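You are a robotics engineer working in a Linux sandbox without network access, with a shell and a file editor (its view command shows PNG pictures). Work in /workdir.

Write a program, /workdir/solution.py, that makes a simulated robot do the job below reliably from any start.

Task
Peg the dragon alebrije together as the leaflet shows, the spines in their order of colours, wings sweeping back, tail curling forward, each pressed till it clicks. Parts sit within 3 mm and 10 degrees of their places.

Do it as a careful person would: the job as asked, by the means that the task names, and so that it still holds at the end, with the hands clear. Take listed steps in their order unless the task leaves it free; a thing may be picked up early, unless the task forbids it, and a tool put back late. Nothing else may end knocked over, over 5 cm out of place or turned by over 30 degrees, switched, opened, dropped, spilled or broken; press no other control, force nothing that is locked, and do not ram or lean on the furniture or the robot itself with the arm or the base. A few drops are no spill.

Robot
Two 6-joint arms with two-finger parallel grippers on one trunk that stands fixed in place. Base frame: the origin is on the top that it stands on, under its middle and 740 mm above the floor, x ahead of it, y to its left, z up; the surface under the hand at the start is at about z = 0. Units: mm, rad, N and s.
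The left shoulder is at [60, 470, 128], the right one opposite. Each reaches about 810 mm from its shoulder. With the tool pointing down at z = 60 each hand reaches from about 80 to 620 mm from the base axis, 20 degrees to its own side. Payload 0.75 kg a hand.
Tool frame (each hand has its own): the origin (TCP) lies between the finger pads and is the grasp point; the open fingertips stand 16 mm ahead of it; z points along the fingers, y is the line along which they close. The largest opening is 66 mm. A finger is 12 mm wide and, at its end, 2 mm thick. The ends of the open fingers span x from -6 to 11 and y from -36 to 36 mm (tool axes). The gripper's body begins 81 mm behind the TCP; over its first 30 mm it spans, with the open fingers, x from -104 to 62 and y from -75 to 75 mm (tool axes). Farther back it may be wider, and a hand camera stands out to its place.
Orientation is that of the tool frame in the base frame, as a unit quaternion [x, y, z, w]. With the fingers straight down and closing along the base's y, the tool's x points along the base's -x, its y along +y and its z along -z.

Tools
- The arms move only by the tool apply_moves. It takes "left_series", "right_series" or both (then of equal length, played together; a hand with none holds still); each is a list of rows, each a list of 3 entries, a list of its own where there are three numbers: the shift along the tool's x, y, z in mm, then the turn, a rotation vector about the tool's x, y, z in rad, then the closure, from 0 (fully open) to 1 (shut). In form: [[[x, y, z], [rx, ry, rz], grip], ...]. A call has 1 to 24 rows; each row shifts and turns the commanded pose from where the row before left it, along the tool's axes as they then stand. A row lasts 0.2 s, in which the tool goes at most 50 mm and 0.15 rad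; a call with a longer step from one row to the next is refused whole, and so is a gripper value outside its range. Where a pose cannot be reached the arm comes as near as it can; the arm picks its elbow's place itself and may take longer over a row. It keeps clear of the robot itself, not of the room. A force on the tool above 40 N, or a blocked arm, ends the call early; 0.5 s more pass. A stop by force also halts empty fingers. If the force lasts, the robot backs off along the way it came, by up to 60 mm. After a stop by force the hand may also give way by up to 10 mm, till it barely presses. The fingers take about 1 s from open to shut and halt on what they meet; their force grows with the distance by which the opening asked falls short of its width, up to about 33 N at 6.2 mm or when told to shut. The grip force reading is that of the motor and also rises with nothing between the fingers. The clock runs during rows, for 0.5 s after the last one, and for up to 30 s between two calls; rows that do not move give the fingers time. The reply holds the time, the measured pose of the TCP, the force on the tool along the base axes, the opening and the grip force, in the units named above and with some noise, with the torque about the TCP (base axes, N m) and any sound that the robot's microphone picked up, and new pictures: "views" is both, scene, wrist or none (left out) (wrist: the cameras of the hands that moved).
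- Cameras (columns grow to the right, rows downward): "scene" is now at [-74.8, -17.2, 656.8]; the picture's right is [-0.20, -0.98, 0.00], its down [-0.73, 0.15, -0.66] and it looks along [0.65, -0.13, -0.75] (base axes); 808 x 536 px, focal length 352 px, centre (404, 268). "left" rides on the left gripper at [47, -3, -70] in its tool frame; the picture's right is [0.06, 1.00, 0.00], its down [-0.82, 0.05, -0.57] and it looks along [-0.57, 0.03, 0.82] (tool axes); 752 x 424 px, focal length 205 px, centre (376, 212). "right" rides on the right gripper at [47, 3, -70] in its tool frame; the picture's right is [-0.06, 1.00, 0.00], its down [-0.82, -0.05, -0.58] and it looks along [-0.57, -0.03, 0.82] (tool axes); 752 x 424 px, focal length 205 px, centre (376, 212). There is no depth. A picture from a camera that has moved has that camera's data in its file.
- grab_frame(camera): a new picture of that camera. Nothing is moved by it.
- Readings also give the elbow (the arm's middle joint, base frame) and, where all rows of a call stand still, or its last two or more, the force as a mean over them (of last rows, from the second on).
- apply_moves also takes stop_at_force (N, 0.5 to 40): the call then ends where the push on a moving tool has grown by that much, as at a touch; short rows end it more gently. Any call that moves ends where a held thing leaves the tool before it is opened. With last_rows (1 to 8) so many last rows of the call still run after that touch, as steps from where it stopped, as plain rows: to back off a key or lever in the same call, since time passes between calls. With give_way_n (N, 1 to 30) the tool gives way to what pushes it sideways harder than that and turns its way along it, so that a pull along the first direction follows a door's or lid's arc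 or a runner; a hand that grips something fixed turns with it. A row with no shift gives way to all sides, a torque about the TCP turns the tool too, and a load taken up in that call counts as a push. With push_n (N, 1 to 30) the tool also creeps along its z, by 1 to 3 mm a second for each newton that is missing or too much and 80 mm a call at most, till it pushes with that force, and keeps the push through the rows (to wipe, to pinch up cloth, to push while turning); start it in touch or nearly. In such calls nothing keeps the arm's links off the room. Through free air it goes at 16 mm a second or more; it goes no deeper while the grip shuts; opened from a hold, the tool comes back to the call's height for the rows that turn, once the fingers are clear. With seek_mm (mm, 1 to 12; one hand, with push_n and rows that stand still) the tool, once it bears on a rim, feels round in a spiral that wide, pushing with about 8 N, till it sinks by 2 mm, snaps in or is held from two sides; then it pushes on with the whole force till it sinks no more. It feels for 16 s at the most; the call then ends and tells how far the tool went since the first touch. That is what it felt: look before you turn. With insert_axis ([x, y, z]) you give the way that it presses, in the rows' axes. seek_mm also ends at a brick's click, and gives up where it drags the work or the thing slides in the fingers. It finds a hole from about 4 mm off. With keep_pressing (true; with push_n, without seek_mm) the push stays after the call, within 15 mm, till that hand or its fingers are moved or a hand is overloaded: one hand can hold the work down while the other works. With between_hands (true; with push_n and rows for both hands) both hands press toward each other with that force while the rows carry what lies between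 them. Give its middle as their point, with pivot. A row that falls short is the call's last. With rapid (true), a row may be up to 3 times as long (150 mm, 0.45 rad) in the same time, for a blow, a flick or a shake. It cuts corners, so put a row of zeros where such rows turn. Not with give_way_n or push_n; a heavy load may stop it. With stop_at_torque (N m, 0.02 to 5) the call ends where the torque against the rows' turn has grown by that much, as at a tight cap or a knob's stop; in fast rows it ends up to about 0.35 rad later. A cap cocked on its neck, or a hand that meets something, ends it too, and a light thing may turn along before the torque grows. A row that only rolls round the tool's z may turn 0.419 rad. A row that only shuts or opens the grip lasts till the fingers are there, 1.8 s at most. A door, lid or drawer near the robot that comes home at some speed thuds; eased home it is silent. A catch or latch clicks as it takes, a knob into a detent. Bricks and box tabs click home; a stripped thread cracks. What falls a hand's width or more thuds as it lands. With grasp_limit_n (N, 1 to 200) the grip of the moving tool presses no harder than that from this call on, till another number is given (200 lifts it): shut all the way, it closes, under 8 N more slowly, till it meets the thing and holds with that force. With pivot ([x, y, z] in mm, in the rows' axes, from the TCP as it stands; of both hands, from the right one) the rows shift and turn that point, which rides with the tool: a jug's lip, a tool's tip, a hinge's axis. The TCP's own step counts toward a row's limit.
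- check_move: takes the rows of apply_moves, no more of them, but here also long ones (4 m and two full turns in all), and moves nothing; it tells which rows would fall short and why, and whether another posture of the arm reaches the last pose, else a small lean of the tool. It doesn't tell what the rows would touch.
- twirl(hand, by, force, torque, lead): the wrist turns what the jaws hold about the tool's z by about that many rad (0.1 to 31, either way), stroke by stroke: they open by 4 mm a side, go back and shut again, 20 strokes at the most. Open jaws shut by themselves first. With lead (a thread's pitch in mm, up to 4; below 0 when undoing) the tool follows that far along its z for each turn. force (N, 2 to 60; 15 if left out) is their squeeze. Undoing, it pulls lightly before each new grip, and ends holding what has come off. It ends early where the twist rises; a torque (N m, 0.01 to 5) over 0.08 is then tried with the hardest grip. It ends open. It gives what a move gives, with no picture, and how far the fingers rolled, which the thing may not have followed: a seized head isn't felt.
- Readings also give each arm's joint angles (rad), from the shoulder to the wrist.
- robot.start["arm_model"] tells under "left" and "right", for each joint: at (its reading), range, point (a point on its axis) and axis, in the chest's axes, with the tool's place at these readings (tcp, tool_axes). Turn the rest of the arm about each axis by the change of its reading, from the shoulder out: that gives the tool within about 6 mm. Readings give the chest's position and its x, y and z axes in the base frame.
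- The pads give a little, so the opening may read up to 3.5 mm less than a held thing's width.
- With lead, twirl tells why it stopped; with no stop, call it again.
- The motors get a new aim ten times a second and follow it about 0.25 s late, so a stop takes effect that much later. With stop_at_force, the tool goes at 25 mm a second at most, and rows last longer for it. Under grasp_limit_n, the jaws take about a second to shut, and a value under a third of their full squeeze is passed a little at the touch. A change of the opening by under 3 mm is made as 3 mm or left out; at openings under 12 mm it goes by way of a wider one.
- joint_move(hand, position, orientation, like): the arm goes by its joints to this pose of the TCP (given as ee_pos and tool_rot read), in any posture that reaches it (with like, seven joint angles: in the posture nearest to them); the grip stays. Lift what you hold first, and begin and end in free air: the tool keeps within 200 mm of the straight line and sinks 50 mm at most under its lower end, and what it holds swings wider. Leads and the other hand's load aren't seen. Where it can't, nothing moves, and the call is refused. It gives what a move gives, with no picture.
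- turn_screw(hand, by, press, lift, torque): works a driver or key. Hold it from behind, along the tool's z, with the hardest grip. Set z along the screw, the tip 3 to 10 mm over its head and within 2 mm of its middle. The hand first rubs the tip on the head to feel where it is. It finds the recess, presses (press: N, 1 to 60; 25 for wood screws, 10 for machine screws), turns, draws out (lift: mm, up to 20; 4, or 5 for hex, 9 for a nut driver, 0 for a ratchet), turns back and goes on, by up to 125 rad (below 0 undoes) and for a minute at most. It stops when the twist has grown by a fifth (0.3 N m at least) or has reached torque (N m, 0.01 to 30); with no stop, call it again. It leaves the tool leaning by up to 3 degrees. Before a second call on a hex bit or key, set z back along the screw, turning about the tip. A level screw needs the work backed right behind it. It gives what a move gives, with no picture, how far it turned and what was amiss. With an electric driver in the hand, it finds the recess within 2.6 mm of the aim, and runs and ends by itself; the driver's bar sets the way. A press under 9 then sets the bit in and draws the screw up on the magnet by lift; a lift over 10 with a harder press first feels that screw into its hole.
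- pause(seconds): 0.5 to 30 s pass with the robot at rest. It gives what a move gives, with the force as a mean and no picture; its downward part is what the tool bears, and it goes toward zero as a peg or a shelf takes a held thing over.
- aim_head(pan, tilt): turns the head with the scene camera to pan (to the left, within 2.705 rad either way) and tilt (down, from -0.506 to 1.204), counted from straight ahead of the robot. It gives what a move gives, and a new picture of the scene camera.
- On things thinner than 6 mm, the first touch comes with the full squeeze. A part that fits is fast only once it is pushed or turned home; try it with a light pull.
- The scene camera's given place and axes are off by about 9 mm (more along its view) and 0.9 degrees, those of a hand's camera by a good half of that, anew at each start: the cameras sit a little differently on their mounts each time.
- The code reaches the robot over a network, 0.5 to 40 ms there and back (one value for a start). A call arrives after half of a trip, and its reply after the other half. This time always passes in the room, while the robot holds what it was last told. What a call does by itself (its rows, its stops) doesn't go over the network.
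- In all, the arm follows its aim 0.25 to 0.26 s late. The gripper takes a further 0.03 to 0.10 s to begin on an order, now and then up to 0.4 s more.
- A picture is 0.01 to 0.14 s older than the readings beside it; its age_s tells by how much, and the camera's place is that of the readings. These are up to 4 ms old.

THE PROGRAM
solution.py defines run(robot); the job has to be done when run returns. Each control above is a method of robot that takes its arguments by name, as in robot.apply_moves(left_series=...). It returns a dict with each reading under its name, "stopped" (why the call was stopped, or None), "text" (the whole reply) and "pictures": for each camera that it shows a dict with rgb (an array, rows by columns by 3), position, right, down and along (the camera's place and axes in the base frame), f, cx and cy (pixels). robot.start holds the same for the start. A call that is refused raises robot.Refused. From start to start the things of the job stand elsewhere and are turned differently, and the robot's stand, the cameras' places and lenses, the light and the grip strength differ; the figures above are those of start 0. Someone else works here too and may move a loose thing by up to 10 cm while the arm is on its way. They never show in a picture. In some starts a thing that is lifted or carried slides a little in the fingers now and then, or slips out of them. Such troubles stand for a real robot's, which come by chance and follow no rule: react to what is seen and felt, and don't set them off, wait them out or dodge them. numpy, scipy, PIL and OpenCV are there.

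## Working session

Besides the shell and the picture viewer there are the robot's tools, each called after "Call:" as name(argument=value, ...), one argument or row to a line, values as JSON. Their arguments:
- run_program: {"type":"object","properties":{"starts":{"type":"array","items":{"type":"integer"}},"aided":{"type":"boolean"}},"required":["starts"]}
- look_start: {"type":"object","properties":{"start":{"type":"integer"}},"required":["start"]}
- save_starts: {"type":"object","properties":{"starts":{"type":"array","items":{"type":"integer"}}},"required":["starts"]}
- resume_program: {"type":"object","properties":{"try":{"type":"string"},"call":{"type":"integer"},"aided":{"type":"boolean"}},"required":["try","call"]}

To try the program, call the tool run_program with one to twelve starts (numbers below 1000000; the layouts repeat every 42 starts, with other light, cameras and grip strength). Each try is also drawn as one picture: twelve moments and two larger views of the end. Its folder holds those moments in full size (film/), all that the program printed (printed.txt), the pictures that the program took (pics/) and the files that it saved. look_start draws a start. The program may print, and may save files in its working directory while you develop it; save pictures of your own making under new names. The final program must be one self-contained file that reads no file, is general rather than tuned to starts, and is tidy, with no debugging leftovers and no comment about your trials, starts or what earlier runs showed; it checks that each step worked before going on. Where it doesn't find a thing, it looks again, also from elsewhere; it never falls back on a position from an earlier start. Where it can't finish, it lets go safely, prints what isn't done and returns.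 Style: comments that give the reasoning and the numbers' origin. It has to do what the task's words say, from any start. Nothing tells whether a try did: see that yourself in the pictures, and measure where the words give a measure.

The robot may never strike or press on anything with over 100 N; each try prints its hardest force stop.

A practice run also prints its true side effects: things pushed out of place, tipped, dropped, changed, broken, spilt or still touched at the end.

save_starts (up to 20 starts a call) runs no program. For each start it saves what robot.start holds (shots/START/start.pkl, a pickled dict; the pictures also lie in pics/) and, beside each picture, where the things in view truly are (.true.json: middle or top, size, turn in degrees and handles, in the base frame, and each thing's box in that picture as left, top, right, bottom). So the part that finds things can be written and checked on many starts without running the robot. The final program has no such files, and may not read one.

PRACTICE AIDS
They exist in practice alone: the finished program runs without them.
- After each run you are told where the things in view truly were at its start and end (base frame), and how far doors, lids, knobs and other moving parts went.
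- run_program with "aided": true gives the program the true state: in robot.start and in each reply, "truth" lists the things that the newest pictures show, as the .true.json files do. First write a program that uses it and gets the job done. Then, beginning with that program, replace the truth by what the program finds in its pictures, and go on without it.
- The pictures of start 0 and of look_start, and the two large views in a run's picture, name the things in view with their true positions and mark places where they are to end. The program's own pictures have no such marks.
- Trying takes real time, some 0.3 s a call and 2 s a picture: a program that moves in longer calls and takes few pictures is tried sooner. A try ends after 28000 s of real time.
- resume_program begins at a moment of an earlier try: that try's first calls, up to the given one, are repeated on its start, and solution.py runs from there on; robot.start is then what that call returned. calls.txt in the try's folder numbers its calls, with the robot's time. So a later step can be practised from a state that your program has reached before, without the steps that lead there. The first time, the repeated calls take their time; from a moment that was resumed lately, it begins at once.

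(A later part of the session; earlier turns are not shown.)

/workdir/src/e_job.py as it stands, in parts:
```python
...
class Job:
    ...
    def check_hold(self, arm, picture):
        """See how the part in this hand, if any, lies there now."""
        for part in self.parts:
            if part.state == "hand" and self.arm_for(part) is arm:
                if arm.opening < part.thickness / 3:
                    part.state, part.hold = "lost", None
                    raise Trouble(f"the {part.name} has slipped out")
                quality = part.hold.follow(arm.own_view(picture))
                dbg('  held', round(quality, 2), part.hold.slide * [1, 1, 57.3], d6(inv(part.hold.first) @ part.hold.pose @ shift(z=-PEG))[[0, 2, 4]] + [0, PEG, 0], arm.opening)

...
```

```bash
cd /workdir; cat src/d_room.py; cat src/a_geom.py; cat dev/dbg.py
```

```text
# ---------------------------------------------------------------------------
# The parts. A part's frame lies on its shoulder, z up the peg, x toward the dragon's tail.
# ---------------------------------------------------------------------------

PEG = 14.0  # length of every peg
SEAT = 1.1  # a clicked part's shoulder lies so far above the slot's black bottom edge in SLOTS


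class Part:
    """One part: its socket on the board, its slot in the dragon, its outline (x, z) and how it is taken."""

    def __init__(self, name, board, socket, slot, outline, thickness, grips, opening, top, lean=0.0, yaw=0.0):
        self.name, self.board, self.socket, self.slot = name, board, socket, slot
        self.thickness, self.opening, self.top, self.yaw = thickness, opening, top, yaw
        # A grip is (x, z, yaw, pitch); pitch lifts the camera. The pads' middle lies 2.5 mm from the TCP toward it.
        self.grasps = [shift(x, 0, z) @ turn(z=a) @ turn(y=b) @ DOWN @ shift(-2.5) for x, z, a, b in grips]
        self.lean = lean  # top-heavy parts lean in their loose sockets, about the peg's middle
        corners = np.array([(x, 0, z) for x, z in outline], float)
        self.rim = np.concatenate([np.linspace(a, b, int(np.linalg.norm(b - a) / 0.1), endpoint=False)
                                   for a, b in zip(corners, np.roll(corners, -1, axis=0))])
        self.balls = np.c_[self.rim[::50], np.full(len(self.rim[::50]), thickness / 2)]
        self.balls[:, [0, 2]] += 2.5 * np.sign(self.balls[:, [0, 2]].mean(0) - self.balls[:, [0, 2]])
        self.state, self.hold = "board", None  # then "hand", "slot" and, after the click, "home"

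    def standing(self, board):
        return board @ shift(*self.socket, BOARD[0, 2] - PEG / 2) @ turn(y=self.lean) @ shift(z=PEG / 2) @ turn(z=self.yaw)

    def seated(self, dragon):
        return dragon @ shift(*SLOTS[self.slot]) @ turn(z=self.yaw)


SPINE_SOCKETS = [(-50, 30), (-25, -30), (50, 30), (75, -30), (-75, -30), (0, 30), (25, -30)]


def leaflet_steps():
    """The parts in the leaflet's order. Outlines and sockets are measured from hand pictures."""
    def both_sides(half):
        return [(-x, z) for x, z in half] + half[::-1]

    def either_way(x, z, pitch=0.0):
        return (x, z, 0, pitch), (x, z, np.pi, pitch)

    parts = [Part(f"{colour} spine", "left board", SPINE_SOCKETS[k], k, both_sides([(8.5, 0), (10.5, 0.3 * h), (7.5, 0.65 * h), (0.1, h)]),
                  8, either_way(0, 23), 24, (0, h))
             for k, (colour, h) in enumerate(zip(HUES, (34, 40, 45, 47, 45, 40, 34)))]
    # The horns stand only 27 mm apart, so the fingers close along the body, with the other horn between them.
    parts += [Part("horn", "right board", socket, slot, both_sides([(7, 0), (6.5, 15), (4.3, 32), (1.2, 46)]),
                   12, [(0, 24, 0, 0)], 26, (0, 46), yaw=np.pi / 2) for socket, slot in (((25, -35), 8), ((75, -35), 7))]
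    # Ears, tail and wings are taken high, so that the gripper's rail and camera pass over their tall neighbours.
    parts += [Part("ear", "right board", socket, slot, both_sides([(7, 0), (12.5, 19), (11.5, 36), (0.1, 55)]),
                   7, either_way(0, 31), 17, (0, 56)) for socket, slot in (((-25, -35), 9), ((-75, -35), 10))]
    tail = [(-8, 0), (-6, 28), (19, 65), (19, 80), (10, 92), (5, 102), (12, 105), (22, 99), (36, 82), (36, 57), (10, 18), (8, 0)]
    tail_grips = (6, 33, 0, 0.05), (7, 38, np.pi, -0.15)  # from behind, the camera has to lean away from the curl
    parts.append(Part("tail", "right board", (50, 30), 11, tail, 12, tail_grips, 24, (12, 104), lean=0.052))
    wing = [(-11, 0), (-14, 44), (0, 73), (30, 89), (66, 85), (57, 65), (72, 60), (55, 44), (64, 34), (33, 19), (10, 0)]
    parts += [Part("wing", "right board", socket, slot, wing, 7, either_way(0, 38, 0.05), 17, (7, 82), lean=0.07)
              for socket, slot in (((-75, 45), 13), ((-75, 5), 12))]
    return parts


class Hold:
    """How a part lies between the fingers, followed in the pictures of the hand's own camera.

    Where the grip gives, the part sinks by its weight, and a top-heavy one also swings round the pads.
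    The camera sees it edge on: its ends and dots give directions, and the width of the edge gives distance.
    """

    def __init__(self, part, pose, view):
        self.first = self.pose = pose  # in the tool frame, as is the view
        self.slide = np.zeros(2)  # sunk (mm) and swung (rad)
        self.slides = lattice(np.arange(-1, 14, 0.5), np.arange(0, 0.33, 0.01) if part.lean else [0])
        eye = carry(inv(pose), view.pose[:3, 3]) * [1, 0, 1]
        ray = part.rim - eye
        angle, distance = np.arctan2(ray[:, 0], -ray[:, 2]), np.linalg.norm(ray, axis=1)
        # One row of points a pixel, on the nearest edge, and a few rows and a millimetre beyond the outline.
        rows = np.rint((angle - angle.min()) * view.f).astype(int)
        depth = np.full(rows.max() + 1, np.inf)
        np.minimum.at(depth, rows, distance)
        beyond = np.pad(np.zeros((len(depth) - 4, 11), bool), ((8, 8), (2, 2)), constant_values=True)
        depth = np.pad(ndimage.minimum_filter1d(depth, 3), 6, mode="edge")
        angle = angle.min() + (np.arange(len(depth)) - 6) / view.f
        middle = eye + depth[:, None] * np.c_[np.sin(angle), 0 * angle, -np.cos(angle)]
        points = middle[:, None] + np.outer(np.linspace(-1, 1, 15), [0, part.thickness / 2 + 1, 0])
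        # What is nearer than about 25 mm shows black.
        shown = view.holds(view.project(points, pose), 10).all(1) & (carry(inv(view.pose) @ pose, middle)[:, 2] > 25)
        self.points, self.beyond = points[shown], beyond[shown]
        self.pad = carry(inv(pose), [2.5, 0, 14])  # the pads pinch hardest at their tips
        self.white = part.name == "horn"
        self.reference = view.sample(view.project(self.points, pose), self.likeness(view))

    def likeness(self, view):
        """A map that is 1 on the part's plain paint, in light or shade, and 0 on its dots and most else."""
        uv = view.project(self.points[:, 5:10][~self.beyond[:, 7]], self.pose)
        bright = view.rgb.sum(2)
        tint = cv2.GaussianBlur((view.rgb - bright[..., None] / 3) / (bright[..., None] + 25), (0, 0), 0.8)
        own = np.median(view.sample(uv, tint), axis=(0, 1))
        like = np.exp(-(np.linalg.norm(tint - own, axis=2) / (0.06 + 0.35 * np.linalg.norm(own))) ** 4)
        beside = cv2.morphologyEx(bright, cv2.MORPH_CLOSE, np.ones((13, 1)))
        like *= ramp(bright / (beside + 1), 0.4, 0.9)
        if self.white:
            like *= ramp(bright / np.median(view.sample(uv, bright)), 0.35, 0.6)
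        return np.float32(like)

    def moved(self, slide):
        return self.first @ shift(*self.pad - [0, 0, slide[0]]) @ turn(y=slide[1]) @ shift(*-self.pad)

    def follow(self, view):
        """Update the pose from a new picture, unless that shows something else."""
        like = self.likeness(view)

        def seen(slide):
            return view.sample(view.project(self.points, self.moved(slide)), like)

        def misfit(slide):
            more = seen(slide) - self.reference
            weight = np.where(self.beyond & (more > 0), 0.25, 1)  # something of the same colour may lie behind
            return np.mean(weight * np.tanh(more / 0.5) ** 2) + 0.003 * np.sum(np.abs(slide - self.slide) / [3, 0.07])

        best = min(self.slides, key=misfit)
        quality = np.corrcoef(seen(best).ravel(), self.reference.ravel())[0, 1]
        if quality > 0.6:
            self.slide, self.pose = best, self.moved(best)
        return quality


# ---------------------------------------------------------------------------
# The room, as balls (x, y, z, radius), and the hand, as boxes
# ---------------------------------------------------------------------------


def placed(T, balls):
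    return np.c_[carry(T, balls[:, :3]), balls[:, 3]]


def string_of_balls(a, b, radius):
    count = int(np.linalg.norm(np.subtract(b, a)) / (0.7 * radius)) + 2
    return np.c_[np.linspace(a, b, count), np.full(count, radius)]


DRAGON = np.array([[x, 0, ridge - width + 3, width] for x, width, ridge in SECTIONS]
                  + [[x, y, z, r] for x in (-35, 100) for side in (-1, 1) for y, z, r in ((54 * side, 8, 18), (42 * side, 35, 16))])
BOARD_BALLS = np.c_[lattice(np.linspace(-91, 91, 14), np.linspace(-51, 51, 8)), np.full((112, 2), 9.0)]
# The sheet is 420 mm wide and 265 mm high and leans back by a quarter of that.
LEAFLET = np.array([[x, 0.25 * z + 10, z, 14] for x, z in lattice(np.linspace(-200, 200, 23), np.linspace(10, 255, 15))]
                   + [[x, y, 20, 20] for x, y in lattice((-190, 190), range(30, 190, 25))])
POLE = np.r_[string_of_balls((0, 0, 30), (-70, 0, 600), 30), [[0, 0, 0, 55]]]
# From side views of the hand, in its frame: x from and to, half width in y (beyond the opening, for the first two), z.
HAND = np.array([[-14, 14, 13, -5, 18], [-33, 33, 25, -70, -5], [-26, 26, 78, -100, -68], [24, 76, 24, -110, -58],
                 [-118, -25, 36, -135, -86], [-42, 42, 42, -235, -95]], float)


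def clearance(arm, T, balls, opening=30.0):
    """Least distance (mm) from the hand at a pose, and from its arm, to the balls."""
    width = HAND[:, 2] + opening / 2 * (np.arange(len(HAND)) < 2)
    low, high = np.c_[HAND[:, 0], -width, HAND[:, 3]], np.c_[HAND[:, 1], width, HAND[:, 4]]
    p = carry(inv(T), balls[:, :3])[:, None]
    distance = np.linalg.norm(p - np.clip(p, low, high), axis=2).min(1)
    joints = arm.links(T)
    for a, b in zip(joints, joints[1:]):
        share = np.clip((balls[:, :3] - a) @ (b - a) / ((b - a) @ (b - a)), 0, 1)
        distance = np.minimum(distance, np.linalg.norm(balls[:, :3] - a - share[:, None] * (b - a), axis=1) - 40)
    return (distance - balls[:, 3]).min()


def arm_balls(arm, T):
    shoulder, elbow, wrist = arm.links(T)
    hand = np.r_[string_of_balls((0, 0, -35), (0, 0, -200), 48), string_of_balls((0, -55, -85), (0, 55, -85), 28),
                 string_of_balls((50, 0, -85), (-85, 0, -110), 36)]
    return np.r_[placed(T, hand), string_of_balls(shoulder, elbow, 45), string_of_balls(elbow, wrist, 42)]


# Where the body is narrow enough for the fingers: the rump and the snout, with the camera on the outer side.
RUMP, SNOUT = shift(132, 0, 62) @ turn(z=np.pi) @ DOWN, shift(-139, 0, 96) @ DOWN
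SNOUT_LEANING = shift(-143, 0, 96) @ turn(y=-0.3) @ DOWN  # away from the horns
BACK = shift(136, 0, 94) @ turn(z=np.pi) @ DOWN  # the fingertips on top of the rump, beside the tail's slot


def fork(grasp):
    """The opening that just nips an end with the pads' leading edges. Shut fingers would squeeze it out like a pip."""
    return 2 * np.interp(grasp[0, 3] - 6 * np.sign(grasp[0, 3]), *SECTIONS[:, :2].T) - 3.5


def axle(grasp):
    """The x about which the dragon turns when an end is moved sideways.

    Its feet rub round x = 25, some 85 mm from there on average; that puts the pivot beyond this middle.
    """
    return 25 - 85 ** 2 / (grasp[0, 3] - 25)


def plan_slide(start, low, tall, holds, wanted, fault):
    """Cheapest way to slide the dragon to a good place, as a list of ((arm, grasp), poses); None if there is none.

    Both ends taper, so a pinch there neither pulls nor twists: the dragon is steered like a wheelbarrow.
    The body has to keep off the low balls, the hand off the tall ones. wanted(poses) gives a
    rough extra cost of ending at many places at once; fault(pose) adds what only a slow test shows.
    """
    cell, origin = np.array([12, 12, 2 * np.pi / 48]), (24, 30, 0)
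    first = np.array([start[0, 3], start[1, 3], yaw_of(start)])
    grid = on_table(*np.moveaxis((np.moveaxis(np.indices((49, 61, 48)), 0, -1) - origin) * cell + first, -1, 0))
    floor = lattice(range(-200, 800, 5), range(-700, 700, 5))

    def spot(p):
        return np.moveaxis(grid[..., :2, :2] @ p[:2] + grid[..., :2, 3], -1, 0)

    def distance_map(balls):
        room = np.full(len(floor), np.inf)
        for ball in balls:
            room = np.minimum(room, np.hypot(*(floor - ball[:2]).T) - ball[3])
        return lambda u, v: ndimage.map_coordinates(room.reshape(280, 200), [v / 5 + 140, u / 5 + 40], order=1)

    to_low, to_tall = distance_map(low), distance_map(tall)
    # The table's front edge lies just behind the pole.
    room = np.min([np.minimum(to_low(*spot(ball)), spot(ball)[0] + 10) - ball[3] for ball in DRAGON], axis=0)
    toll = np.where(room > min(8, room[origin] - 5), 1 + np.maximum(35 - room, 0) / 6, np.inf)
    toll[[0, -1]] = toll[:, [0, -1]] = np.inf
    tolls = []
    for arm, grasp in holds:
        below, beside = to_low(*spot(grasp[:2, 3])), to_tall(*spot(carry(grasp, [0, 0, -90])))
        free = (arm.slack(grid @ grasp) > 0.1) & (arm.slack(grid @ shift(z=50) @ grasp) > 0)
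        free &= np.hypot(*(spot(grasp[:2, 3]).T - arm.shoulder[:2]).T) > 200
        # The fingers stay above the boards, and the hand reaches 78 mm to the side.
        free &= (below > min(45, below[origin] - 5)) & (beside > np.clip(beside[origin] - 5, 60, 88))
        tolls.append(np.where(free, toll, np.inf))
    tolls, pivots = np.array(tolls), np.array([axle(grasp) for _, grasp in holds])

    # A search in waves that keeps the cheapest arrival in each cell. Rows are x, y, yaw, hold, cost, parent.
    # Costs are in mm of sliding: a step of yaw swings the hand by 25 mm, and a new grip counts as 200.
    def key_of(rows):
        index = np.rint([rows[:, 3], *((rows[:, :3] - first) / cell + origin).T]).astype(int)
        return np.ravel_multi_index(index, tolls.shape, ("clip", "clip", "clip", "wrap"))

    nodes, best = np.zeros((0, 6)), np.full(tolls.size, np.inf)
    wave, lengths = np.array([[*first, k, 0, -1] for k in range(len(holds))]), 1.0
    while len(wave):
        key = key_of(wave)
        wave[:, 4] += lengths * tolls.ravel()[key]
        order = np.argsort(wave[:, 4])
        order = order[np.unique(key[order], return_index=True)[1]]
        order = order[wave[order, 4] < np.minimum(best[key[order]] - 5, 2500)]
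        best[key[order]] = wave[order, 4]
        x, y, yaw, hold, cost = wave[order, :5].T
        parent, pivot = len(nodes) + np.arange(len(order)), pivots[hold.astype(int)]
        nodes = np.r_[nodes, wave[order]]
        wave, lengths = [np.c_[x, y, yaw, 0 * x + k, cost + 200, parent] for k in range(len(holds))], [1] * len(holds)
        for push, turned in ((3, 1), (3, -1), (20, 0), (20, 1), (20, -1)):  # some push keeps the end in the fork
            new = yaw + turned * cell[2]
            way = pivot * (np.exp(1j * yaw) - np.exp(1j * new)) + np.sign(pivot) * push * np.exp(0.5j * (yaw + new))
            wave.append(np.c_[x + way.real, y + way.imag, new, hold, cost, parent])
            lengths.append(np.hypot(push, 25 * turned))
        wave, lengths = np.concatenate(wave), np.repeat(lengths, len(order))
    total = nodes[:, 4] + wanted(on_table(*nodes[:, :3].T)) + 12 * (tolls.ravel()[key_of(nodes)] - 1)
    order = np.argsort(total)
    order = order[np.sort(np.unique(key_of(nodes[order]) % toll.size, return_index=True)[1])]
    least, last = np.inf, None
    for candidate in order[:1500]:
        if total[candidate] >= least:
            break
        exact = total[candidate] + fault(on_table(*nodes[candidate, :3]))
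        if exact < least:
            least, last = exact, candidate
    if last is None:
        return None
    legs = []
    while nodes[last, 5] >= 0:
        node, last = nodes[last], int(nodes[last, 5])
        if node[3] == nodes[last, 3]:
            if not legs or legs[0][0] is not holds[int(node[3])]:
                legs.insert(0, (holds[int(node[3])], []))
            legs[0][1].insert(0, on_table(*node[:3]))
    return legs
import cv2
import numpy as np
from scipy import ndimage
from scipy.optimize import linear_sum_assignment, minimize
from scipy.spatial.transform import Rotation

# ---------------------------------------------------------------------------
# Frames: 4 x 4 matrices, in mm and rad.
# ---------------------------------------------------------------------------


def frame(axes=np.eye(3), origin=(0, 0, 0)):
    T = np.eye(4)
    T[:3, :3], T[:3, 3] = axes, origin
    return T


def shift(x=0.0, y=0.0, z=0.0):
    return frame(origin=(x, y, z))


def turn(x=0.0, y=0.0, z=0.0):
    return frame(Rotation.from_rotvec([x, y, z]).as_matrix())


def from6(v):
    return shift(*v[:3]) @ turn(*v[3:6])


def to6(T):
    return np.r_[T[:3, 3], Rotation.from_matrix(T[:3, :3]).as_rotvec()]


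def inv(T):
    return frame(T[:3, :3].T, -T[:3, :3].T @ T[:3, 3])


def carry(T, points):
    return np.asarray(points, float) @ T[:3, :3].T + T[:3, 3]


def on_table(x, y, yaw):
    """Pose of a thing that stands on the table; for arrays, a stack of poses."""
    T = np.tile(np.eye(4), np.shape(yaw) + (1, 1))
    T[..., 0, 0] = T[..., 1, 1] = np.cos(yaw)
    T[..., 1, 0], T[..., 0, 1], T[..., 0, 3], T[..., 1, 3] = np.sin(yaw), -np.sin(yaw), x, y
    return T


def yaw_of(T):
    return np.arctan2(T[1, 0], T[0, 0])


def wrap(angle):
    return (angle + np.pi) % (2 * np.pi) - np.pi


def jacobian(function, x, step=1e-4):
    base = function(x)
    return base, np.array([function(x + step * e) - base for e in np.eye(len(x))]).T / step


DOWN = frame(np.diag([-1.0, 1.0, -1.0]))  # fingers down, hand camera on the -x side


# ---- development aids (not in the final file) ----
import pickle as _pk, traceback as _tb
np.set_printoptions(precision=2,suppress=True,linewidth=220)
_LOG=[];_TXT=open('dbg.txt','w');_ST={'t':0,'n':0}
def dbg(*a): print(f"[{_ST['n']} {_ST['t']:.0f}]",*a,file=_TXT,flush=True)
def d6(T): v=to6(T); v[3:]=np.degrees(v[3:]); return v
_call=Rig.call
def _logged(self,name,**kw):
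    rep=_call(self,name,**kw);_ST['t']=rep.get('time',_ST['t']);_ST['n']+=name not in('grab_frame','check_move')
    d={k:v for k,v in rep.items() if k!='pictures'};d.update(call=name,n=_ST['n'],kw={k:v for k,v in kw.items() if 'series' not in k})
    d['pictures']={c:{**p,'rgb':cv2.imencode('.png',np.asarray(p['rgb']))[1]} for c,p in rep.get('pictures',{}).items()}
    d['cam']={a.name:a.camera() for a in self.arms};d['tool']={a.name:a.tool() for a in self.arms};d['zoom']={a.name:a.zoom for a in self.arms};d['state']=self.state.copy();d['cmd0']={a.name:a.command.copy() for a in self.arms};d['rows']={k:v for k,v in kw.items() if 'series' in k}
    _LOG.append(d)
    extra=[l for l in rep['text'].split('\n') if not l.startswith(('time','left_','right_','left j','right j','chest','head','taken','stops so far','hardest','left joints','right joints'))]
    if extra or rep.get('stopped'): dbg('REPLY',rep.get('stopped'),extra)
    if d['pictures']: dbg('PIC',sum(len(e['pictures']) for e in _LOG)-1,*d['pictures'])
    _ST['rig']=self
    return rep
Rig.call=_logged
_run=run
def run(robot):
    try: _run(robot)
    except Exception: dbg(_tb.format_exc()); print(_tb.format_exc()[-600:])
    finally: _pk.dump(_LOG,open('log.pkl','wb'))
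def snapshot(job,tag):
    r=job.rig.robot;job.rig.robot=None
    d={'job':{k:v for k,v in job.__dict__.items() if k not in('rig','left','right','parts','paint','overview')},'rig':{k:v for k,v in job.rig.__dict__.items() if k not in('left','right','arms','robot')},
       'arms':[{k:v for k,v in a.__dict__.items() if k!='rig'} for a in job.rig.arms],'parts':[{k:v for k,v in p.__dict__.items() if k in('state','socket','arm')}|{'hold':p.hold and p.hold.__dict__} for p in job.parts]}
    job.rig.robot=r;_pk.dump(d,open(f'snap_{tag}.pkl','wb'))
    if job.paint is not None and not _ST.get('paint'): _pk.dump(job.paint.__dict__,open('paint.pkl','wb'));_ST['paint']=1
def restore(robot,folder,n):
    import glob;folder=glob.glob(f'/workdir/runs/{folder}*')[0]
    d=_pk.load(open(f'{folder}/snap_{n}.pkl','rb'));st=robot.start
    class R0: start={**st,'pictures':_pk.load(open('/workdir/shots/0/start.pkl','rb'))['pictures']}
    job=Job(R0);job.rig.robot=robot;job.__dict__.update(d['job']);job.rig.__dict__.update(d['rig'])
    for a,x in zip(job.rig.arms,d['arms']): a.__dict__.update(x)
    for a,x in zip(job.parts,d['parts']):
        a.__dict__.update(x)
        if a.hold: h=Hold.__new__(Hold);h.__dict__.update(a.hold);a.hold=h
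    job.paint=Paint();job.paint.__dict__.update(_pk.load(open(f'{folder}/paint.pkl','rb')));_ST['n']=n;job.prepare=lambda:None
    return job
_mount=Job.mount
def _m(self,part):
    snapshot(self,_ST['n']);return _mount(self,part)
Job.mount=_m
```

```bash
cd /workdir; sed -i 's/part.hold.slide \* \[1, 1, 57.3\]/part.hold.slide * [1, 57.3]/' src/e_job.py; ls runs | tail -12; grep -n -B6 "in the right hand's way" runs/037*start37/dbg.txt | cut -c1-260 | head -50
```

```text
035_start6
036_start0
036_start13
036_start16
036_start27
036_start37
036_start8
037_start16
037_start27
037_start30
037_start37
037_start8
67-[42 107] room red spine -30
68-[42 107] SLIDE right -139.0 [8] [191.25  10.11] 129.2164714527219
69-[43 110]   travel right [430.13 -50.35 180.36] room 48 0
70-[45 118] REPLY None ['right hand out of reach, approached as far as the arm can: row 8 (row 8: the arm is stretched; short by 32.0 mm and 0.0 rad)']
71-[45 118] PIC 16 right
72-[45 118] right dragon innov [-0.53 -2.09 -0.16  0.04  0.07 -0.  ] True -> [293.7  -23.11 166.95]
73:[48 122] TROUBLE something is in the right hand's way
--
83-[51 130] room red spine -30
84-[51 130] SLIDE right -139.0 [8] [191.75  10.59] 129.4329514505442
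85-[52 133]   travel right [430.67 -48.57 180.49] room 78 0
86-[54 140] REPLY None ['right hand out of reach, approached as far as the arm can: row 3 (row 3: the arm is stretched; short by 20.0 mm and 0.0 rad)']
87-[54 140] PIC 18 right
88-[54 140] right dragon innov [-0.2  -1.47 -0.21  0.02  0.06  1.49] True -> [293.98 -21.63 168.44]
89:[57 144] TROUBLE something is in the right hand's way
--
99-[60 152] room red spine -30
100-[60 152] SLIDE right -139.0 [8] [193.21  11.05] 130.92971391595933
101-[61 155]   travel right [431.58 -43.52 180.59] room 83 0
102-[63 162] REPLY None ['right hand out of reach, approached as far as the arm can: row 2 (row 2: the arm is stretched; short by 8.0 mm and 0.0 rad)']
103-[63 162] PIC 20 right
104-[63 162] right dragon innov [-0.38 -0.43  0.13  0.02 -0.02  0.32] True -> [294.27 -21.46 168.59]
105:[66 166] TROUBLE something is in the right hand's way
```

```bash
cd /workdir; cat src/b2_survey.py; sed -n 1,140p src/b_vision.py
```

```text
# ---------------------------------------------------------------------------
# Finding things anywhere on the table, to about 2 cm
# ---------------------------------------------------------------------------

OAK = np.array([150.0, 117.0, 78.0])  # the top's colour in plain light
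HUES = {"red": 356, "orange": 21, "yellow": 45, "green": 118, "blue": 226, "purple": 280, "pink": 333}


def lattice(xs, ys):
    return np.stack(np.meshgrid(xs, ys), -1).reshape(-1, 2).astype(float)


def ramp(value, low, high):
    return np.clip((value - low) / (high - low), 0, 1)


class Cues:
    """Maps of a picture, each from 0 to 1, with the colour cast taken out by way of the table top."""

    def __init__(self, view):
        uv = view.project(np.pad(lattice(range(100, 520, 6), range(-520, 520, 6)), ((0, 0), (0, 1))))
        top = view.sample(uv[view.holds(uv)])
        like_oak = (top[:, 0] > 1.1 * top[:, 1]) & (top[:, 1] > 1.15 * top[:, 2]) & (top[:, 2] > 0.35 * top[:, 0])
        rgb = view.rgb * np.float32(OAK / (np.median(top[like_oak], 0) if like_oak.sum() > 50 else OAK))
        self.hue, self.saturation, value = cv2.split(cv2.cvtColor(rgb / 255, cv2.COLOR_RGB2HSV))
        lit = ramp(value, 0.22, 0.32)  # the arms are darker than that
        # Wood has a hue of 33 degrees and a saturation under 0.62.
        needed = np.where(self.hue_off(36) < 26, 0.68, 0.33)
        self.paint = lit * ramp(self.saturation - needed, -0.06, 0.06)
        self.teal = self.paint * ramp(self.hue_off(184), 30, 18)
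        self.paper = ramp(value, 0.45, 0.55) * ramp(self.saturation, 0.25, 0.17)
        self.wood = lit * (1 - self.paint) * ramp(self.saturation, 0.25, 0.33)
        pale = ramp(cv2.GaussianBlur(yellowness(rgb), (0, 0), 0.8) - yellowness(OAK), 0.008, 0.035)
        self.board = self.wood * pale + 0.5 * (1 - self.wood)  # what is not wood may hide either

    def hue_off(self, hue):
        return np.abs((self.hue - hue + 180) % 360 - 180)


def search(view, layers, around, within, swing):
    """Best place for a flat template, so many mm and rad from a pose, and its rating.

    Each layer is (cue map, height, points, weight): the mean of the cue at these points counts so much.
    """
    cell, radius = 4.0, 66  # in mm, and in cells: the leaflet's template is the widest
    steps = cell * np.arange(-int(within / cell) - radius, int(within / cell) + radius + 1)
    x, y = np.meshgrid(around[0, 3] + steps, around[1, 3] + steps)
    maps = []
    for cue, height, _, _ in layers:
        uv = view.project(np.stack([x, y, np.full_like(x, height)], -1))
        maps.append(view.sample(uv, cv2.GaussianBlur(np.float32(cue), (0, 0), 0.8)) * view.holds(uv))
    best = -np.inf, None
    for yaw in yaw_of(around) + np.arange(-swing, swing, 0.06):
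        rating = 0
        for image, (_, _, points, weight) in zip(maps, layers):
            kernel = np.zeros((2 * radius + 1, 2 * radius + 1), np.float32)
            columns, rows = (np.rint(points @ turn(z=yaw)[:2, :2].T / cell).astype(int) + radius).T
            np.add.at(kernel, (rows, columns), weight / len(points))
            rating = rating + cv2.matchTemplate(image, kernel, cv2.TM_CCORR)
        i, j = np.unravel_index(np.argmax(rating), rating.shape)
        if rating[i, j] > best[0]:
            best = rating[i, j], on_table(x[0, j + radius], y[i + radius, 0], wrap(yaw))
    return best


def dragon_template(cues):
    points = lattice(range(-184, 185, 4), range(-72, 73, 4))
    x, y = points.T
    beyond = np.hypot(np.maximum(np.abs(y) - np.interp(x, *SECTIONS[:, :2].T), 0), np.maximum(np.abs(x) - 158, 0))
    head, inside, outside = x < -63, beyond == 0, (beyond > 10) & (beyond < 26)
    # Teal is the ground between the painted dots; the slots have cream rings.
    skin = cv2.morphologyEx(np.float32(cues.teal), cv2.MORPH_CLOSE, np.ones((7, 7), np.uint8))
    cream = ramp(cues.saturation, 0.4, 0.25) * skin
    return [(skin, 100, points[head & inside], 0.35), (skin, 65, points[~head & inside], 0.65),
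            (skin, 100, points[head & outside], -0.25), (skin, 65, points[~head & outside], -0.35),
            (cream, 120, SLOTS[7:11, :2], 0.15), (cream, 86, SLOTS[:7, :2], 0.15)]


def board_template(cues, standing):
    """The pale top and the paint of the parts that still stand on it, given as points of the board's frame."""
    points = lattice(range(-124, 125, 4), range(-84, 85, 4))
    beyond = np.maximum(np.abs(points[:, 0]) - 100, np.abs(points[:, 1]) - 60)
    layers = [(cues.board, 12, points[beyond < -2], 1.0), (cues.board, 12, points[beyond > 6], -1.0)]
    for height in np.unique(standing[:, 2]):
        level = standing[standing[:, 2] == height, :2]
        layers.append((cues.paint * (1 - cues.teal), height, level, 0.4 * len(level) / len(standing)))
    return layers


def leaflet_template(cues):
    """The sheet's foot, 420 mm long; the frame lies on its middle, with y away from the robot."""
    beside = np.r_[lattice(range(-250, -221, 4), range(0, 40, 4)), lattice(range(222, 251, 4), range(0, 40, 4))]
    return [(cues.wood, 20, lattice(range(-204, 205, 4), range(-4, 30, 4)), -0.6),
            (cues.paper, 20, lattice(range(-204, 205, 4), range(-4, 30, 4)), 0.6),
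            (cues.paper, 0, lattice(range(-204, 205, 4), range(-30, -4, 4)), -0.6), (cues.paper, 0, beside, -0.4)]


# ---------------------------------------------------------------------------
# Pictures
# ---------------------------------------------------------------------------


class View:
    """A picture with the pinhole camera that took it (x right, y down, z ahead)."""

    def __init__(self, picture, pose, zoom=1.0):
        self.rgb = np.asarray(picture["rgb"], np.float32)[..., :3]
        self.pose = pose
        self.f = picture["f"] * zoom
        self.centre = np.array([picture["cx"], picture["cy"]]) - 0.5  # to pixel indices

    def project(self, points, T=np.eye(4)):
        p = carry(inv(self.pose) @ T, points)
        return self.f * p[..., :2] / np.maximum(p[..., 2:], 1.0) + self.centre

    def holds(self, uv, margin=2):
        size = np.array(self.rgb.shape[1::-1])
        return np.all((uv >= margin) & (uv < size - 1 - margin), axis=-1)

    def sample(self, uv, image=None):
        flat = np.asarray(uv, np.float32).reshape(-1, uv.shape[-2], 2)
        image = self.rgb if image is None else image
        out = cv2.remap(image, flat, None, cv2.INTER_LINEAR, borderMode=cv2.BORDER_REPLICATE)
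        return out.reshape(uv.shape[:-1] + image.shape[2:])


def camera_pose(picture):
    axes = np.array([picture["right"], picture["down"], picture["along"]], float).T
    return frame(Rotation.from_matrix(axes).as_matrix(), picture["position"])


def fit_pose(view, T, spread, points, uv, normals=None, noise=0.3, start=None):
    """Pose that brings model points onto their pixels, or onto the edges through them.

    T with its spread (6 standard deviations, in its own axes) is what is expected. Returns the
    pose, each point's miss in px, and the picture's evidence: a 7 x 8 matrix E such that
    |E @ (change of pose, relative change of focal length, 1)| is the misfit in standard deviations.
    """
    def miss(pose, zoom=0.0):
        d = (view.project(points, pose) - view.centre) * (1 + zoom) + view.centre - uv
        return d if normals is None else np.sum(d * normals, axis=1, keepdims=True)

    pose = T if start is None else start
    prior = np.diag(1 / np.asarray(spread, float) ** 2)
    noise *= max(1.0, len(points) / 40) ** 0.5  # close neighbours share their errors
    for scale in (4, 2.5, 1.5, 1, 0.7, 0.7, None):  # a Cauchy weight (px) that narrows as the fit closes in
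        r, J = jacobian(lambda v: miss(pose @ from6(v), v[6]).ravel(), np.zeros(7))
        size = np.linalg.norm(r.reshape(len(points), -1), axis=1)
        weight = np.repeat(1 / (noise * np.hypot(1, size / (scale or 0.7))), len(r) // len(points))
        r, J = weight * r, weight[:, None] * J
        if scale is None:
            return pose, size, np.linalg.qr(np.vstack([np.c_[J, r], np.zeros((8, 8))]), mode="r")[:7]
        J = J[:, :6]
        pose = pose @ from6(-np.linalg.solve(J.T @ J + prior, J.T @ r + prior @ to6(inv(T) @ pose)))


def trace_edge(view, T, a, b, inside, reach, strength):
    """Follow the straight model edge a-b in the picture, at most reach px from its expected place.

    strength(inner colours, outer colours) rates a step from 0 to 1. The line with the best sum
    wins, so wood grain and parts standing in front of the edge do not mislead. Returns the
    model points, their pixels, the edge's normals and the mean rating along the line.
    """
    points = np.linspace(a, b, 60)
    uv = view.project(points, T)
    keep = view.holds(uv, 4) & (carry(inv(view.pose) @ T, points)[:, 2] > 15)
    length = np.linalg.norm(uv[keep][-1] - uv[keep][0]) if keep.sum() > 5 else 0
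    if length < 6:
        return np.zeros((0, 3)), np.zeros((0, 2)), np.zeros((0, 2)), 0.0
    stride = max(1, int(2 * keep.sum() / length))
    points, uv = points[keep][::stride], uv[keep][::stride]
    along = (uv[-1] - uv[0]) / np.linalg.norm(uv[-1] - uv[0])
    normal = np.array([-along[1], along[0]])
    normal *= np.sign(normal @ (uv[0] - view.project(np.array(inside, float), T)))
    steps = np.arange(-2 * int(reach) - 8, 2 * int(reach) + 9)  # half pixels
    colours = view.sample(uv[:, None] + 0.5 * steps[:, None] * normal)
    smooth = ndimage.uniform_filter1d(colours, 3, axis=1)
    rating = strength(smooth[:, :-8], smooth[:, 8:])[:, 4:-4]
    rating = rating * (0.8 + 0.2 * np.tanh(np.abs(smooth[:, 7:-9] - smooth[:, 9:-7]).sum(2) / 60))
    share = (uv - uv[0]) @ along / ((uv[-1] - uv[0]) @ along)
    ends = np.arange(rating.shape[1])
    pairs = np.array([(i, j) for i in ends for j in ends if abs(i - j) <= 4 + 0.25 * length])
    lines = np.rint(pairs[:, :1] * (1 - share) + pairs[:, 1:] * share).astype(int)
    rows = np.arange(len(uv))
    line = lines[np.argmax(rating[rows, lines].sum(1))]
    # The step lies where the colour is half way from the inner to the outer one.
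    window = colours[rows[:, None], line[:, None] + 8 + np.arange(-5, 6)]
    inner, outer = window[:, :2].mean(1), window[:, -2:].mean(1)
    span = outer - inner
    mix = np.einsum("nkc,nc->nk", window - inner[:, None], span) / (np.sum(span ** 2, 1)[:, None] + 1e-6)
    offset = 0.5 * (steps[line + 8] + np.sum(0.5 - np.clip(mix[:, 1:-1], 0, 1), axis=1))
    good = rating[rows, line] > 0.35
    return (points[good], (uv + offset[:, None] * normal)[good], np.tile(normal, (good.sum(), 1)),
            rating[rows, line].mean())


def brightness_step(inner, outer):
    return np.log((inner.sum(-1) + 20) / (outer.sum(-1) + 20))


# Outline of a finger in the tool frame, y counted outward from its gripping face: the tip's
# two inner corners, the end of the far edge, the tip's outer corner, the end of the outer edge.
# Triangulated from hand pictures; it agrees with the stated 12 mm width and 2 mm tip.
FINGER = np.array([[7.1, 0, 15.8], [-2.6, 0, 16], [-11.8, 0, -40], [7.1, 1.7, 15.8], [14, 7.9, -10]])
FINGER_EDGES = ((3, 4, 0.06, 0.9), (0, 1, 0.2, 0.8), (1, 2, 0.05, 0.85))


def finger_edges(opening):
    for side in (-1, 1):
        corners = (FINGER + [0, opening / 2 - 0.5, 0]) * [1, side, 1]
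        for i, j, first, last in FINGER_EDGES:
            a, d = corners[i], corners[j] - corners[i]
            yield a + first * d, a + last * d, corners.mean(0)


def darker_inside(inner, outer):
    return np.clip(-brightness_step(inner, outer) / 0.6, 0, 1) * (inner.max(-1) < 110)


def find_fingers(shots):
    """Pose of the fingers in the tool frame that the camera data name, from (view, opening) pairs.

    The camera's stated place is off by up to about a centimetre, far more than a slot forgives.
    """
    axis = np.arange(-21, 21.1, 1.5)
    tries = np.stack(np.meshgrid(axis, axis, axis), -1).reshape(-1, 3)
    rating = 0
    for view, opening in shots:  # several backgrounds, since a dark one hides the fingers
        soft = cv2.GaussianBlur(view.rgb, (0, 0), 1.5)
        for a, b, inside in finger_edges(opening):
            p, q, c = view.project(np.array([a, b, inside]))
            normal = np.array([p[1] - q[1], q[0] - p[0]]) / np.linalg.norm(q - p)
            normal *= 4 * np.sign(normal @ (p - c))
            uv = view.project(np.linspace(a, b, 5) + tries[:, None])
            rating += darker_inside(view.sample(uv - normal, soft), view.sample(uv + normal, soft)).mean(1)
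    T = shift(*tries[np.argmax(rating)])
    for reach in (8, 3):
```

```bash
cd /workdir; grep -n -B7 "in the right hand's way" runs/037*start27/dbg.txt | cut -c1-260 | head -30; echo; grep -h "REPLY" runs/03[5-7]*/dbg.txt | grep -v snap | sed 's/^\[[0-9 ]*\]//' | cut -c1-130 | sed 's/[0-9.]\+/N/g' | sort | uniq -c | sort -rn | head -30
```

```text
282-[294 453] room horn -31
283-[294 453] SLIDE right -139.0 [3] [221.48 -80.52] 179.7976838579562
284-[294 453]   travel left [291.17 466.42 299.35] room 124 0
285-[297 464]   travel right [354.23  -1.3  185.06] room 45 0
286-[299 471] REPLY None ['right hand out of reach, approached as far as the arm can: row 7 (row 7: the arm is stretched; short by 29.0 mm and 0.0 rad)']
287-[299 471] PIC 62 right
288-[299 471] right dragon innov [ 0.5   2.08 -0.86 -0.1   0.01  0.11] True -> [ 224.38  -53.47 -157.72]
289:[302 475] TROUBLE something is in the right hand's way
--
302-[307 490] survey right board [ 3.4  -2.12  0.    0.    0.   -3.44]
303-[307 490] room horn -31
304-[307 490] SLIDE right -139.0 [3] [220.75 -81.63] 179.79586896221036
305-[308 493]   travel right [354.46  -3.26 184.71] room 61 0
306-[310 500] REPLY None ['right hand out of reach, approached as far as the arm can: row 7 (row 7: the arm is stretched; short by 20.0 mm and 0.0 rad)']
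307-[310 500] PIC 65 right
308-[310 500] right dragon innov [ 0.77  0.73 -0.42 -0.11 -0.13 -1.42] True -> [ 224.33  -54.49 -159.17]
309:[313 504] TROUBLE something is in the right hand's way

     25  REPLY stopped in row N (right hand): the held thing left the tool; the commanded pose is now the measured one ['stopped in row N 
      9  REPLY stopped in row N (left hand): the held thing left the tool; the commanded pose is now the measured one ['stopped in row N (
      7  REPLY stopped in row N (right hand): the held thing left the tool; the commanded pose is now the measured one ['stopped in row N
      6  REPLY stopped in row N (left hand): the held thing left the tool; the commanded pose is now the measured one ['stopped in row N
      5  REPLY None ['right hand out of reach, approached as far as the arm can: row N (row N: the arm is stretched; short by N mm and 
      3  REPLY stopped (left hand): the held thing left the tool; the commanded pose is now the measured one ['stopped (left hand): the he
      2  REPLY None ['right hand out of reach, approached as far as the arm can: row N (row N: the arm is stretched; short by N mm and N
      1  REPLY None ['heard: thud']
```

```bash
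cd /workdir; sed -n 140,365p src/b_vision.py
```

```text
    for reach in (8, 3):
        found = [trace_edge(v, T, a, b, c, reach, darker_inside) for v, w in shots for a, b, c in finger_edges(w)]
        found = [f if f[3] > 0.55 else (f[0][:0], f[1][:0], f[2][:0], 0) for f in found]
        clear = np.array([f[3] > 0 for f in found]).reshape(len(shots), -1)
        if not clear.any(0).all():  # each of the six edges has to show in some picture
            return None
        points, uv, normals = (np.concatenate([f[k] for f in found]) for k in range(3))
        T, miss, _ = fit_pose(view, np.eye(4), [6, 6, 6, 0.004, 0.004, 0.004], points, uv, normals, 0.4, T)
    return T if np.mean(miss < 1) > 0.7 else None


# ---------------------------------------------------------------------------
# The drying boards
# ---------------------------------------------------------------------------

BOARD = np.array([[-100, -60, 18], [100, -60, 18], [100, 60, 18], [-100, 60, 18]], float)


def yellowness(rgb):
    """About 0.045 higher on the pale boards than on the oak top, whatever the light and shade."""
    return np.log(rgb + 8) @ np.array([-0.62, 1.0, -0.38], np.float32)


def find_holes(view, surround):
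    """Centres of small black blobs in a plain ring; surround is a map that is light on that ring."""
    grey, colourful = view.rgb.mean(2), np.ptp(view.rgb, axis=2)
    light = cv2.dilate(cv2.GaussianBlur(surround, (0, 0), 0.8), np.ones((15, 15), np.uint8))
    dark = (grey < 0.5 * light) & (colourful < 0.3 * light) & (light > 70)
    _, labels, boxes, _ = cv2.connectedComponentsWithStats(dark.astype(np.uint8), connectivity=4)
    square, centres = np.ones((3, 3), np.uint8), []
    for label, (x, y, w, h, area) in enumerate(boxes):
        if label == 0 or not 8 <= area <= 1500 or not view.holds(np.array([[x, y], [x + w, y + h]]), 4).all():
            continue
        box = np.s_[y - 4:y + h + 4, x - 4:x + w + 4]
        blob = (labels[box] == label).astype(np.uint8)
        grown = cv2.dilate(blob, square)
        ring = cv2.dilate(grown, square) > grown
        level = np.median(light[box][blob > 0])
        if np.mean(surround[box][ring] > 0.68 * level) < 0.8 or np.percentile(grey[box][blob > 0], 25) > 0.35 * level:
            continue
        rim, black = np.median(grey[box][ring]), np.percentile(grey[box][blob > 0], 40)
        weight = np.maximum(np.clip((rim - grey[box]) / (rim - black), 0, 1) * grown, cv2.erode(blob, square))
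        centres.append(np.array(ndimage.center_of_mass(weight))[::-1] + [x - 4, y - 4])
    return np.array(centres).reshape(-1, 2)


def fit_board(view, T, spread, reach, sockets):
    """Pose of a board from the four edges of its top and its empty sockets, or None where too little is seen."""
    holes = find_holes(view, view.rgb.mean(2))
    inner = np.stack(np.meshgrid(np.linspace(-85, 85, 12), np.linspace(-48, 48, 8), [18]), -1).reshape(-1, 3)
    pose = T
    for reach in (reach, max(3, reach / 3), 3):
        uv = view.project(inner, pose)
        if view.holds(uv).sum() < 10:
            return None
        wood = np.median(yellowness(view.sample(uv[view.holds(uv)])))
        eye = carry(inv(pose), view.pose[:3, 3])
        found = []
        for a, b in zip(BOARD, np.roll(BOARD, -1, axis=0)):
            side_shows = (eye - a)[:2] @ (a + b)[:2] > 4 * np.linalg.norm((a + b)[:2])

            def strength(inner, outer):
                lighter = np.clip(brightness_step(inner, outer) / 0.2, -0.5, 1)
                paler = np.clip((yellowness(inner) - yellowness(outer)) / 0.035, -0.5, 1)
                rating = lighter if side_shows else 0.6 * paler + 0.4 * lighter
                plain = (np.abs(yellowness(inner) - wood) < 0.035) & (np.abs(yellowness(outer) - wood) < 0.11)
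                return rating * plain * (brightness_step(inner, outer) < 1.3)

            found.append(trace_edge(view, pose, a, b, (0, 0, 18), reach, strength))
        found = [f for f in found if f[3] > 0.15 and len(f[0]) > 6]
        for socket in sockets:  # each counts as much as a short edge, in both directions
            distance = np.linalg.norm(holes - view.project(np.array([*socket, 18.0]), pose), axis=1)
            if np.any(distance < reach):
                found.append((np.tile([*socket, 18.0], (16, 1)), np.tile(holes[distance.argmin()], (16, 1)),
                              np.tile(np.eye(2), (8, 1))))
        if len(found) < 2:
            return None
        points, uv, normals = (np.concatenate([f[k] for f in found]) for k in range(3))
        pose, miss, evidence = fit_pose(view, T, spread, points, uv, normals, 0.4, pose)
    close = points[miss < 1]
    long_edges, ends = np.sum(np.abs(close[:, 1]) > 59.9), np.sum(np.abs(close[:, 0]) > 99.9)
    on_sockets = len(close) - long_edges - ends
    enough = long_edges + on_sockets / 2 > 15 and ends + on_sockets > 8 and long_edges + ends > 15
    return (pose, evidence) if enough and len(close) > 0.7 * len(points) else None


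def stands_out(view, T):
    """How much paler the wood is just inside a board's outline at pose T than just outside it."""
    points = lattice(range(-112, 113, 2), range(-72, 73, 2))
    beyond = np.maximum(np.abs(points[:, 0]) - 100, np.abs(points[:, 1]) - 60)
    uv = view.project(np.c_[points, np.full(len(points), 18)], T)
    colours = view.sample(uv)
    red, green, blue = colours.T
    wood = view.holds(uv) & (red > np.maximum(green, 60)) & (green > 1.1 * blue) & (blue > 0.35 * red)
    inside, outside = (yellowness(colours[wood & band]) for band in ((beyond < -3) & (beyond > -12), beyond > 3))
    return np.median(inside) - np.median(outside) if min(len(inside), len(outside)) > 30 else 0.0


# ---------------------------------------------------------------------------
# The dragon's body: origin on the table under its middle, x toward the tail.
# All figures are triangulated from hand pictures and scaled to its 321 x 124 mm.
# ---------------------------------------------------------------------------

SLOTS = np.array([[-38 + 24.5 * k, 0, z] for k, z in enumerate([84.6, 87.2, 87.8, 87.7, 86.8, 85.0, 82.4])]
                 + [[-122, -13.5, 118.9], [-122, 13.5, 118.9], [-86, -20, 122.4], [-86, 20, 122.4],
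                    [140, 0, 77.7], [-13.5, -29, 83.7], [-13.5, 29, 83.7]])
# Cross sections: x, half width, height of the ridge. The neck lies between -69 and -58.
SECTIONS = np.array([
    [-160, 12, 104.3], [-143, 21, 111.7], [-122, 29, 119.6], [-90, 33, 124.2], [-76, 32, 122.8],
    [-69, 28, 120.9], [-58, 24, 81.8], [-38, 34, 85.0], [-12, 41, 87.5], [25, 43.5, 88.0],
    [60, 41, 86.9], [90, 36, 84.6], [120, 29, 81.0], [145, 20, 76.9], [158, 13, 72.7]])


def upper_side(x, y):
    """Points of the dragon's upper side, and whether they lie on its well-measured middle part."""
    width, ridge = (np.interp(x, SECTIONS[:, 0], SECTIONS[:, k]) for k in (1, 2))
    u = np.minimum(np.abs(y) / width, 1)
    z = ridge - width * (np.where(x < -63, 0.05, 0.11) * u ** 2 + 0.3 * u ** 6)
    return np.stack([x, y, z], -1), (u < 0.86) & (np.abs(x) < 157) & ((x < -70) | (x > -56))


def fit_slots(view, T, spread):
    """Pose of the bare dragon from the pattern of its slots, or None."""
    seen = find_holes(view, view.rgb.min(2))  # the slots have cream rings
    if len(seen) < 8:
        return None

    def pair(uv, limit):
        distance = np.linalg.norm(uv[:, None] - seen, axis=2)
        near = distance.min(1) < limit
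        return near, seen[distance.argmin(1)[near]]

    tries = [T @ on_table(x, y, a) for x in range(-32, 33, 4) for y in range(-32, 33, 4)
             for a in np.radians(range(-12, 13, 3))]
    uv = np.array([view.project(SLOTS, t) for t in tries])
    rating = np.exp(-(np.linalg.norm(uv[:, :, None] - seen, axis=3).min(2) / 7) ** 2).sum(1)
    best = None
    for index in np.argsort(-rating)[:8]:
        pose = tries[index]
        for limit in (11, 7, 4):
            near, pixels = pair(view.project(SLOTS, pose), limit)
            if near.sum() < 6:
                break
            pose, miss, evidence = fit_pose(view, T, spread, SLOTS[near], pixels, None, 0.15, pose)
        else:
            count = np.sum(miss < 1)
            if count >= 9 and (best is None or count > best[0]):
                best = count, pose, evidence
    return best and best[1:]


class Paint:
    """The dragon's painted pattern as seen from above, learnt while its slots are still empty.

    Later pictures show few free slots; the pattern still gives the whole pose.
    """
    CELL = 0.7  # mm, about what a pixel of a hand camera covers at work

    def __init__(self):
        self.points, self.valid = upper_side(*self.grid(0))
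        self.colour = np.zeros(self.points.shape, np.float32)
        self.weight = np.zeros(self.valid.shape, np.float32)

    def grid(self, border):
        return np.meshgrid(self.CELL * np.arange(-230 - border, 231 + border),
                           self.CELL * np.arange(-60 - border, 61 + border))

    def learn(self, view, T):
        uv = view.project(self.points, T)
        ray = carry(inv(T), view.pose[:3, 3]) - self.points
        steep = np.clip(ray[..., 2] / np.linalg.norm(ray, axis=2), 0, 1)
        black = cv2.morphologyEx((view.rgb.max(2) < 85).astype(np.uint8), cv2.MORPH_OPEN, np.ones((5, 5)))
        _, labels, boxes, _ = cv2.connectedComponentsWithStats(black)
        fingers = cv2.dilate(black * (boxes[labels, 4] > 2000).astype(np.uint8), np.ones((9, 9)))
        weight = view.holds(uv) * (view.sample(uv, fingers) == 0) * steep ** 10 * (steep > 0.6)
        self.colour += view.sample(uv) * weight[..., None]
        self.weight += weight

    def match(self, view, T, reach):
        """Patches of the pattern, and the pixels where they show within reach mm of pose T."""
        half, border = 10, int(reach / self.CELL) + 1
        pattern = self.colour / (self.weight[..., None] + 1e-9)
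        x, y = self.grid(border)
        # The step down at the neck would tear the picture apart, so head and back are unrolled separately.
        unrolled = []
        for low, high in ((-157, -70), (-56, 157)):
            surface = upper_side(np.clip(x, low, high), y)[0]
            surface[..., 0] = x
            uv = view.project(surface, T)
            unrolled.append((uv, view.sample(uv), view.holds(uv, 14)))
        usable = ndimage.uniform_filter((self.valid & (self.weight > 1e-3)).astype(float), 2 * half + 1) > 0.9
        points, pixels = [], []
        for i in range(half, usable.shape[0] - half, 9):
            for j in range(half, usable.shape[1] - half, 9):
                uv, image, shown = unrolled[int(self.points[i, j, 0] > -63)]
                patch = pattern[i - half:i + half + 1, j - half:j + half + 1]
                if not usable[i, j] or not shown[i + border, j + border] or patch.std((0, 1)).max() < 25:
                    continue
                size = half + 2 * border + 1
                score = cv2.matchTemplate(image[i - half:i + size, j - half:j + size], patch, cv2.TM_CCOEFF_NORMED)
                r, c = np.unravel_index(np.argmax(score), score.shape)
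                if score[r, c] < 0.8 or not (0 < r < 2 * border and 0 < c < 2 * border):
                    continue
                peak = [k + 0.5 * (s[0] - s[2]) / (s[0] - 2 * s[1] + s[2] - 1e-9)
                        for k, s in ((i + r, score[r - 1:r + 2, c]), (j + c, score[r, c - 1:c + 2]))]
                points.append(self.points[i, j])
                pixels.append([ndimage.map_coordinates(uv[..., k], np.array(peak)[:, None], order=1)[0] for k in (0, 1)])
        return np.array(points).reshape(-1, 3), np.array(pixels).reshape(-1, 2)

    def fit(self, view, T, spread, reach):
        pose = T
        for reach in (reach, 4, 2):
            points, pixels = self.match(view, pose, reach)
            if len(points) < 10:
                return None
            if reach > 4:  # start from the shift that most patches agree on
                moved = pixels - view.project(points, pose)
                agree = np.linalg.norm(moved[:, None] - moved, axis=2) < 0.5 * reach
                chosen = agree[np.argmax(agree.sum(1))]
                points, pixels = points[chosen], pixels[chosen]
            pose, miss, evidence = fit_pose(view, T, spread, points, pixels, None, 0.4, pose)
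        # The rings along the back all look alike, so only patches off that row vouch for the place.
        telling = (np.abs(points[:, 1]) > 11) | (np.abs(points[:, 0] - 36) > 88)
        return (pose, evidence) if np.mean(miss < 1.2) > 0.6 and np.sum(miss[telling] < 1.2) > 10 else None
```

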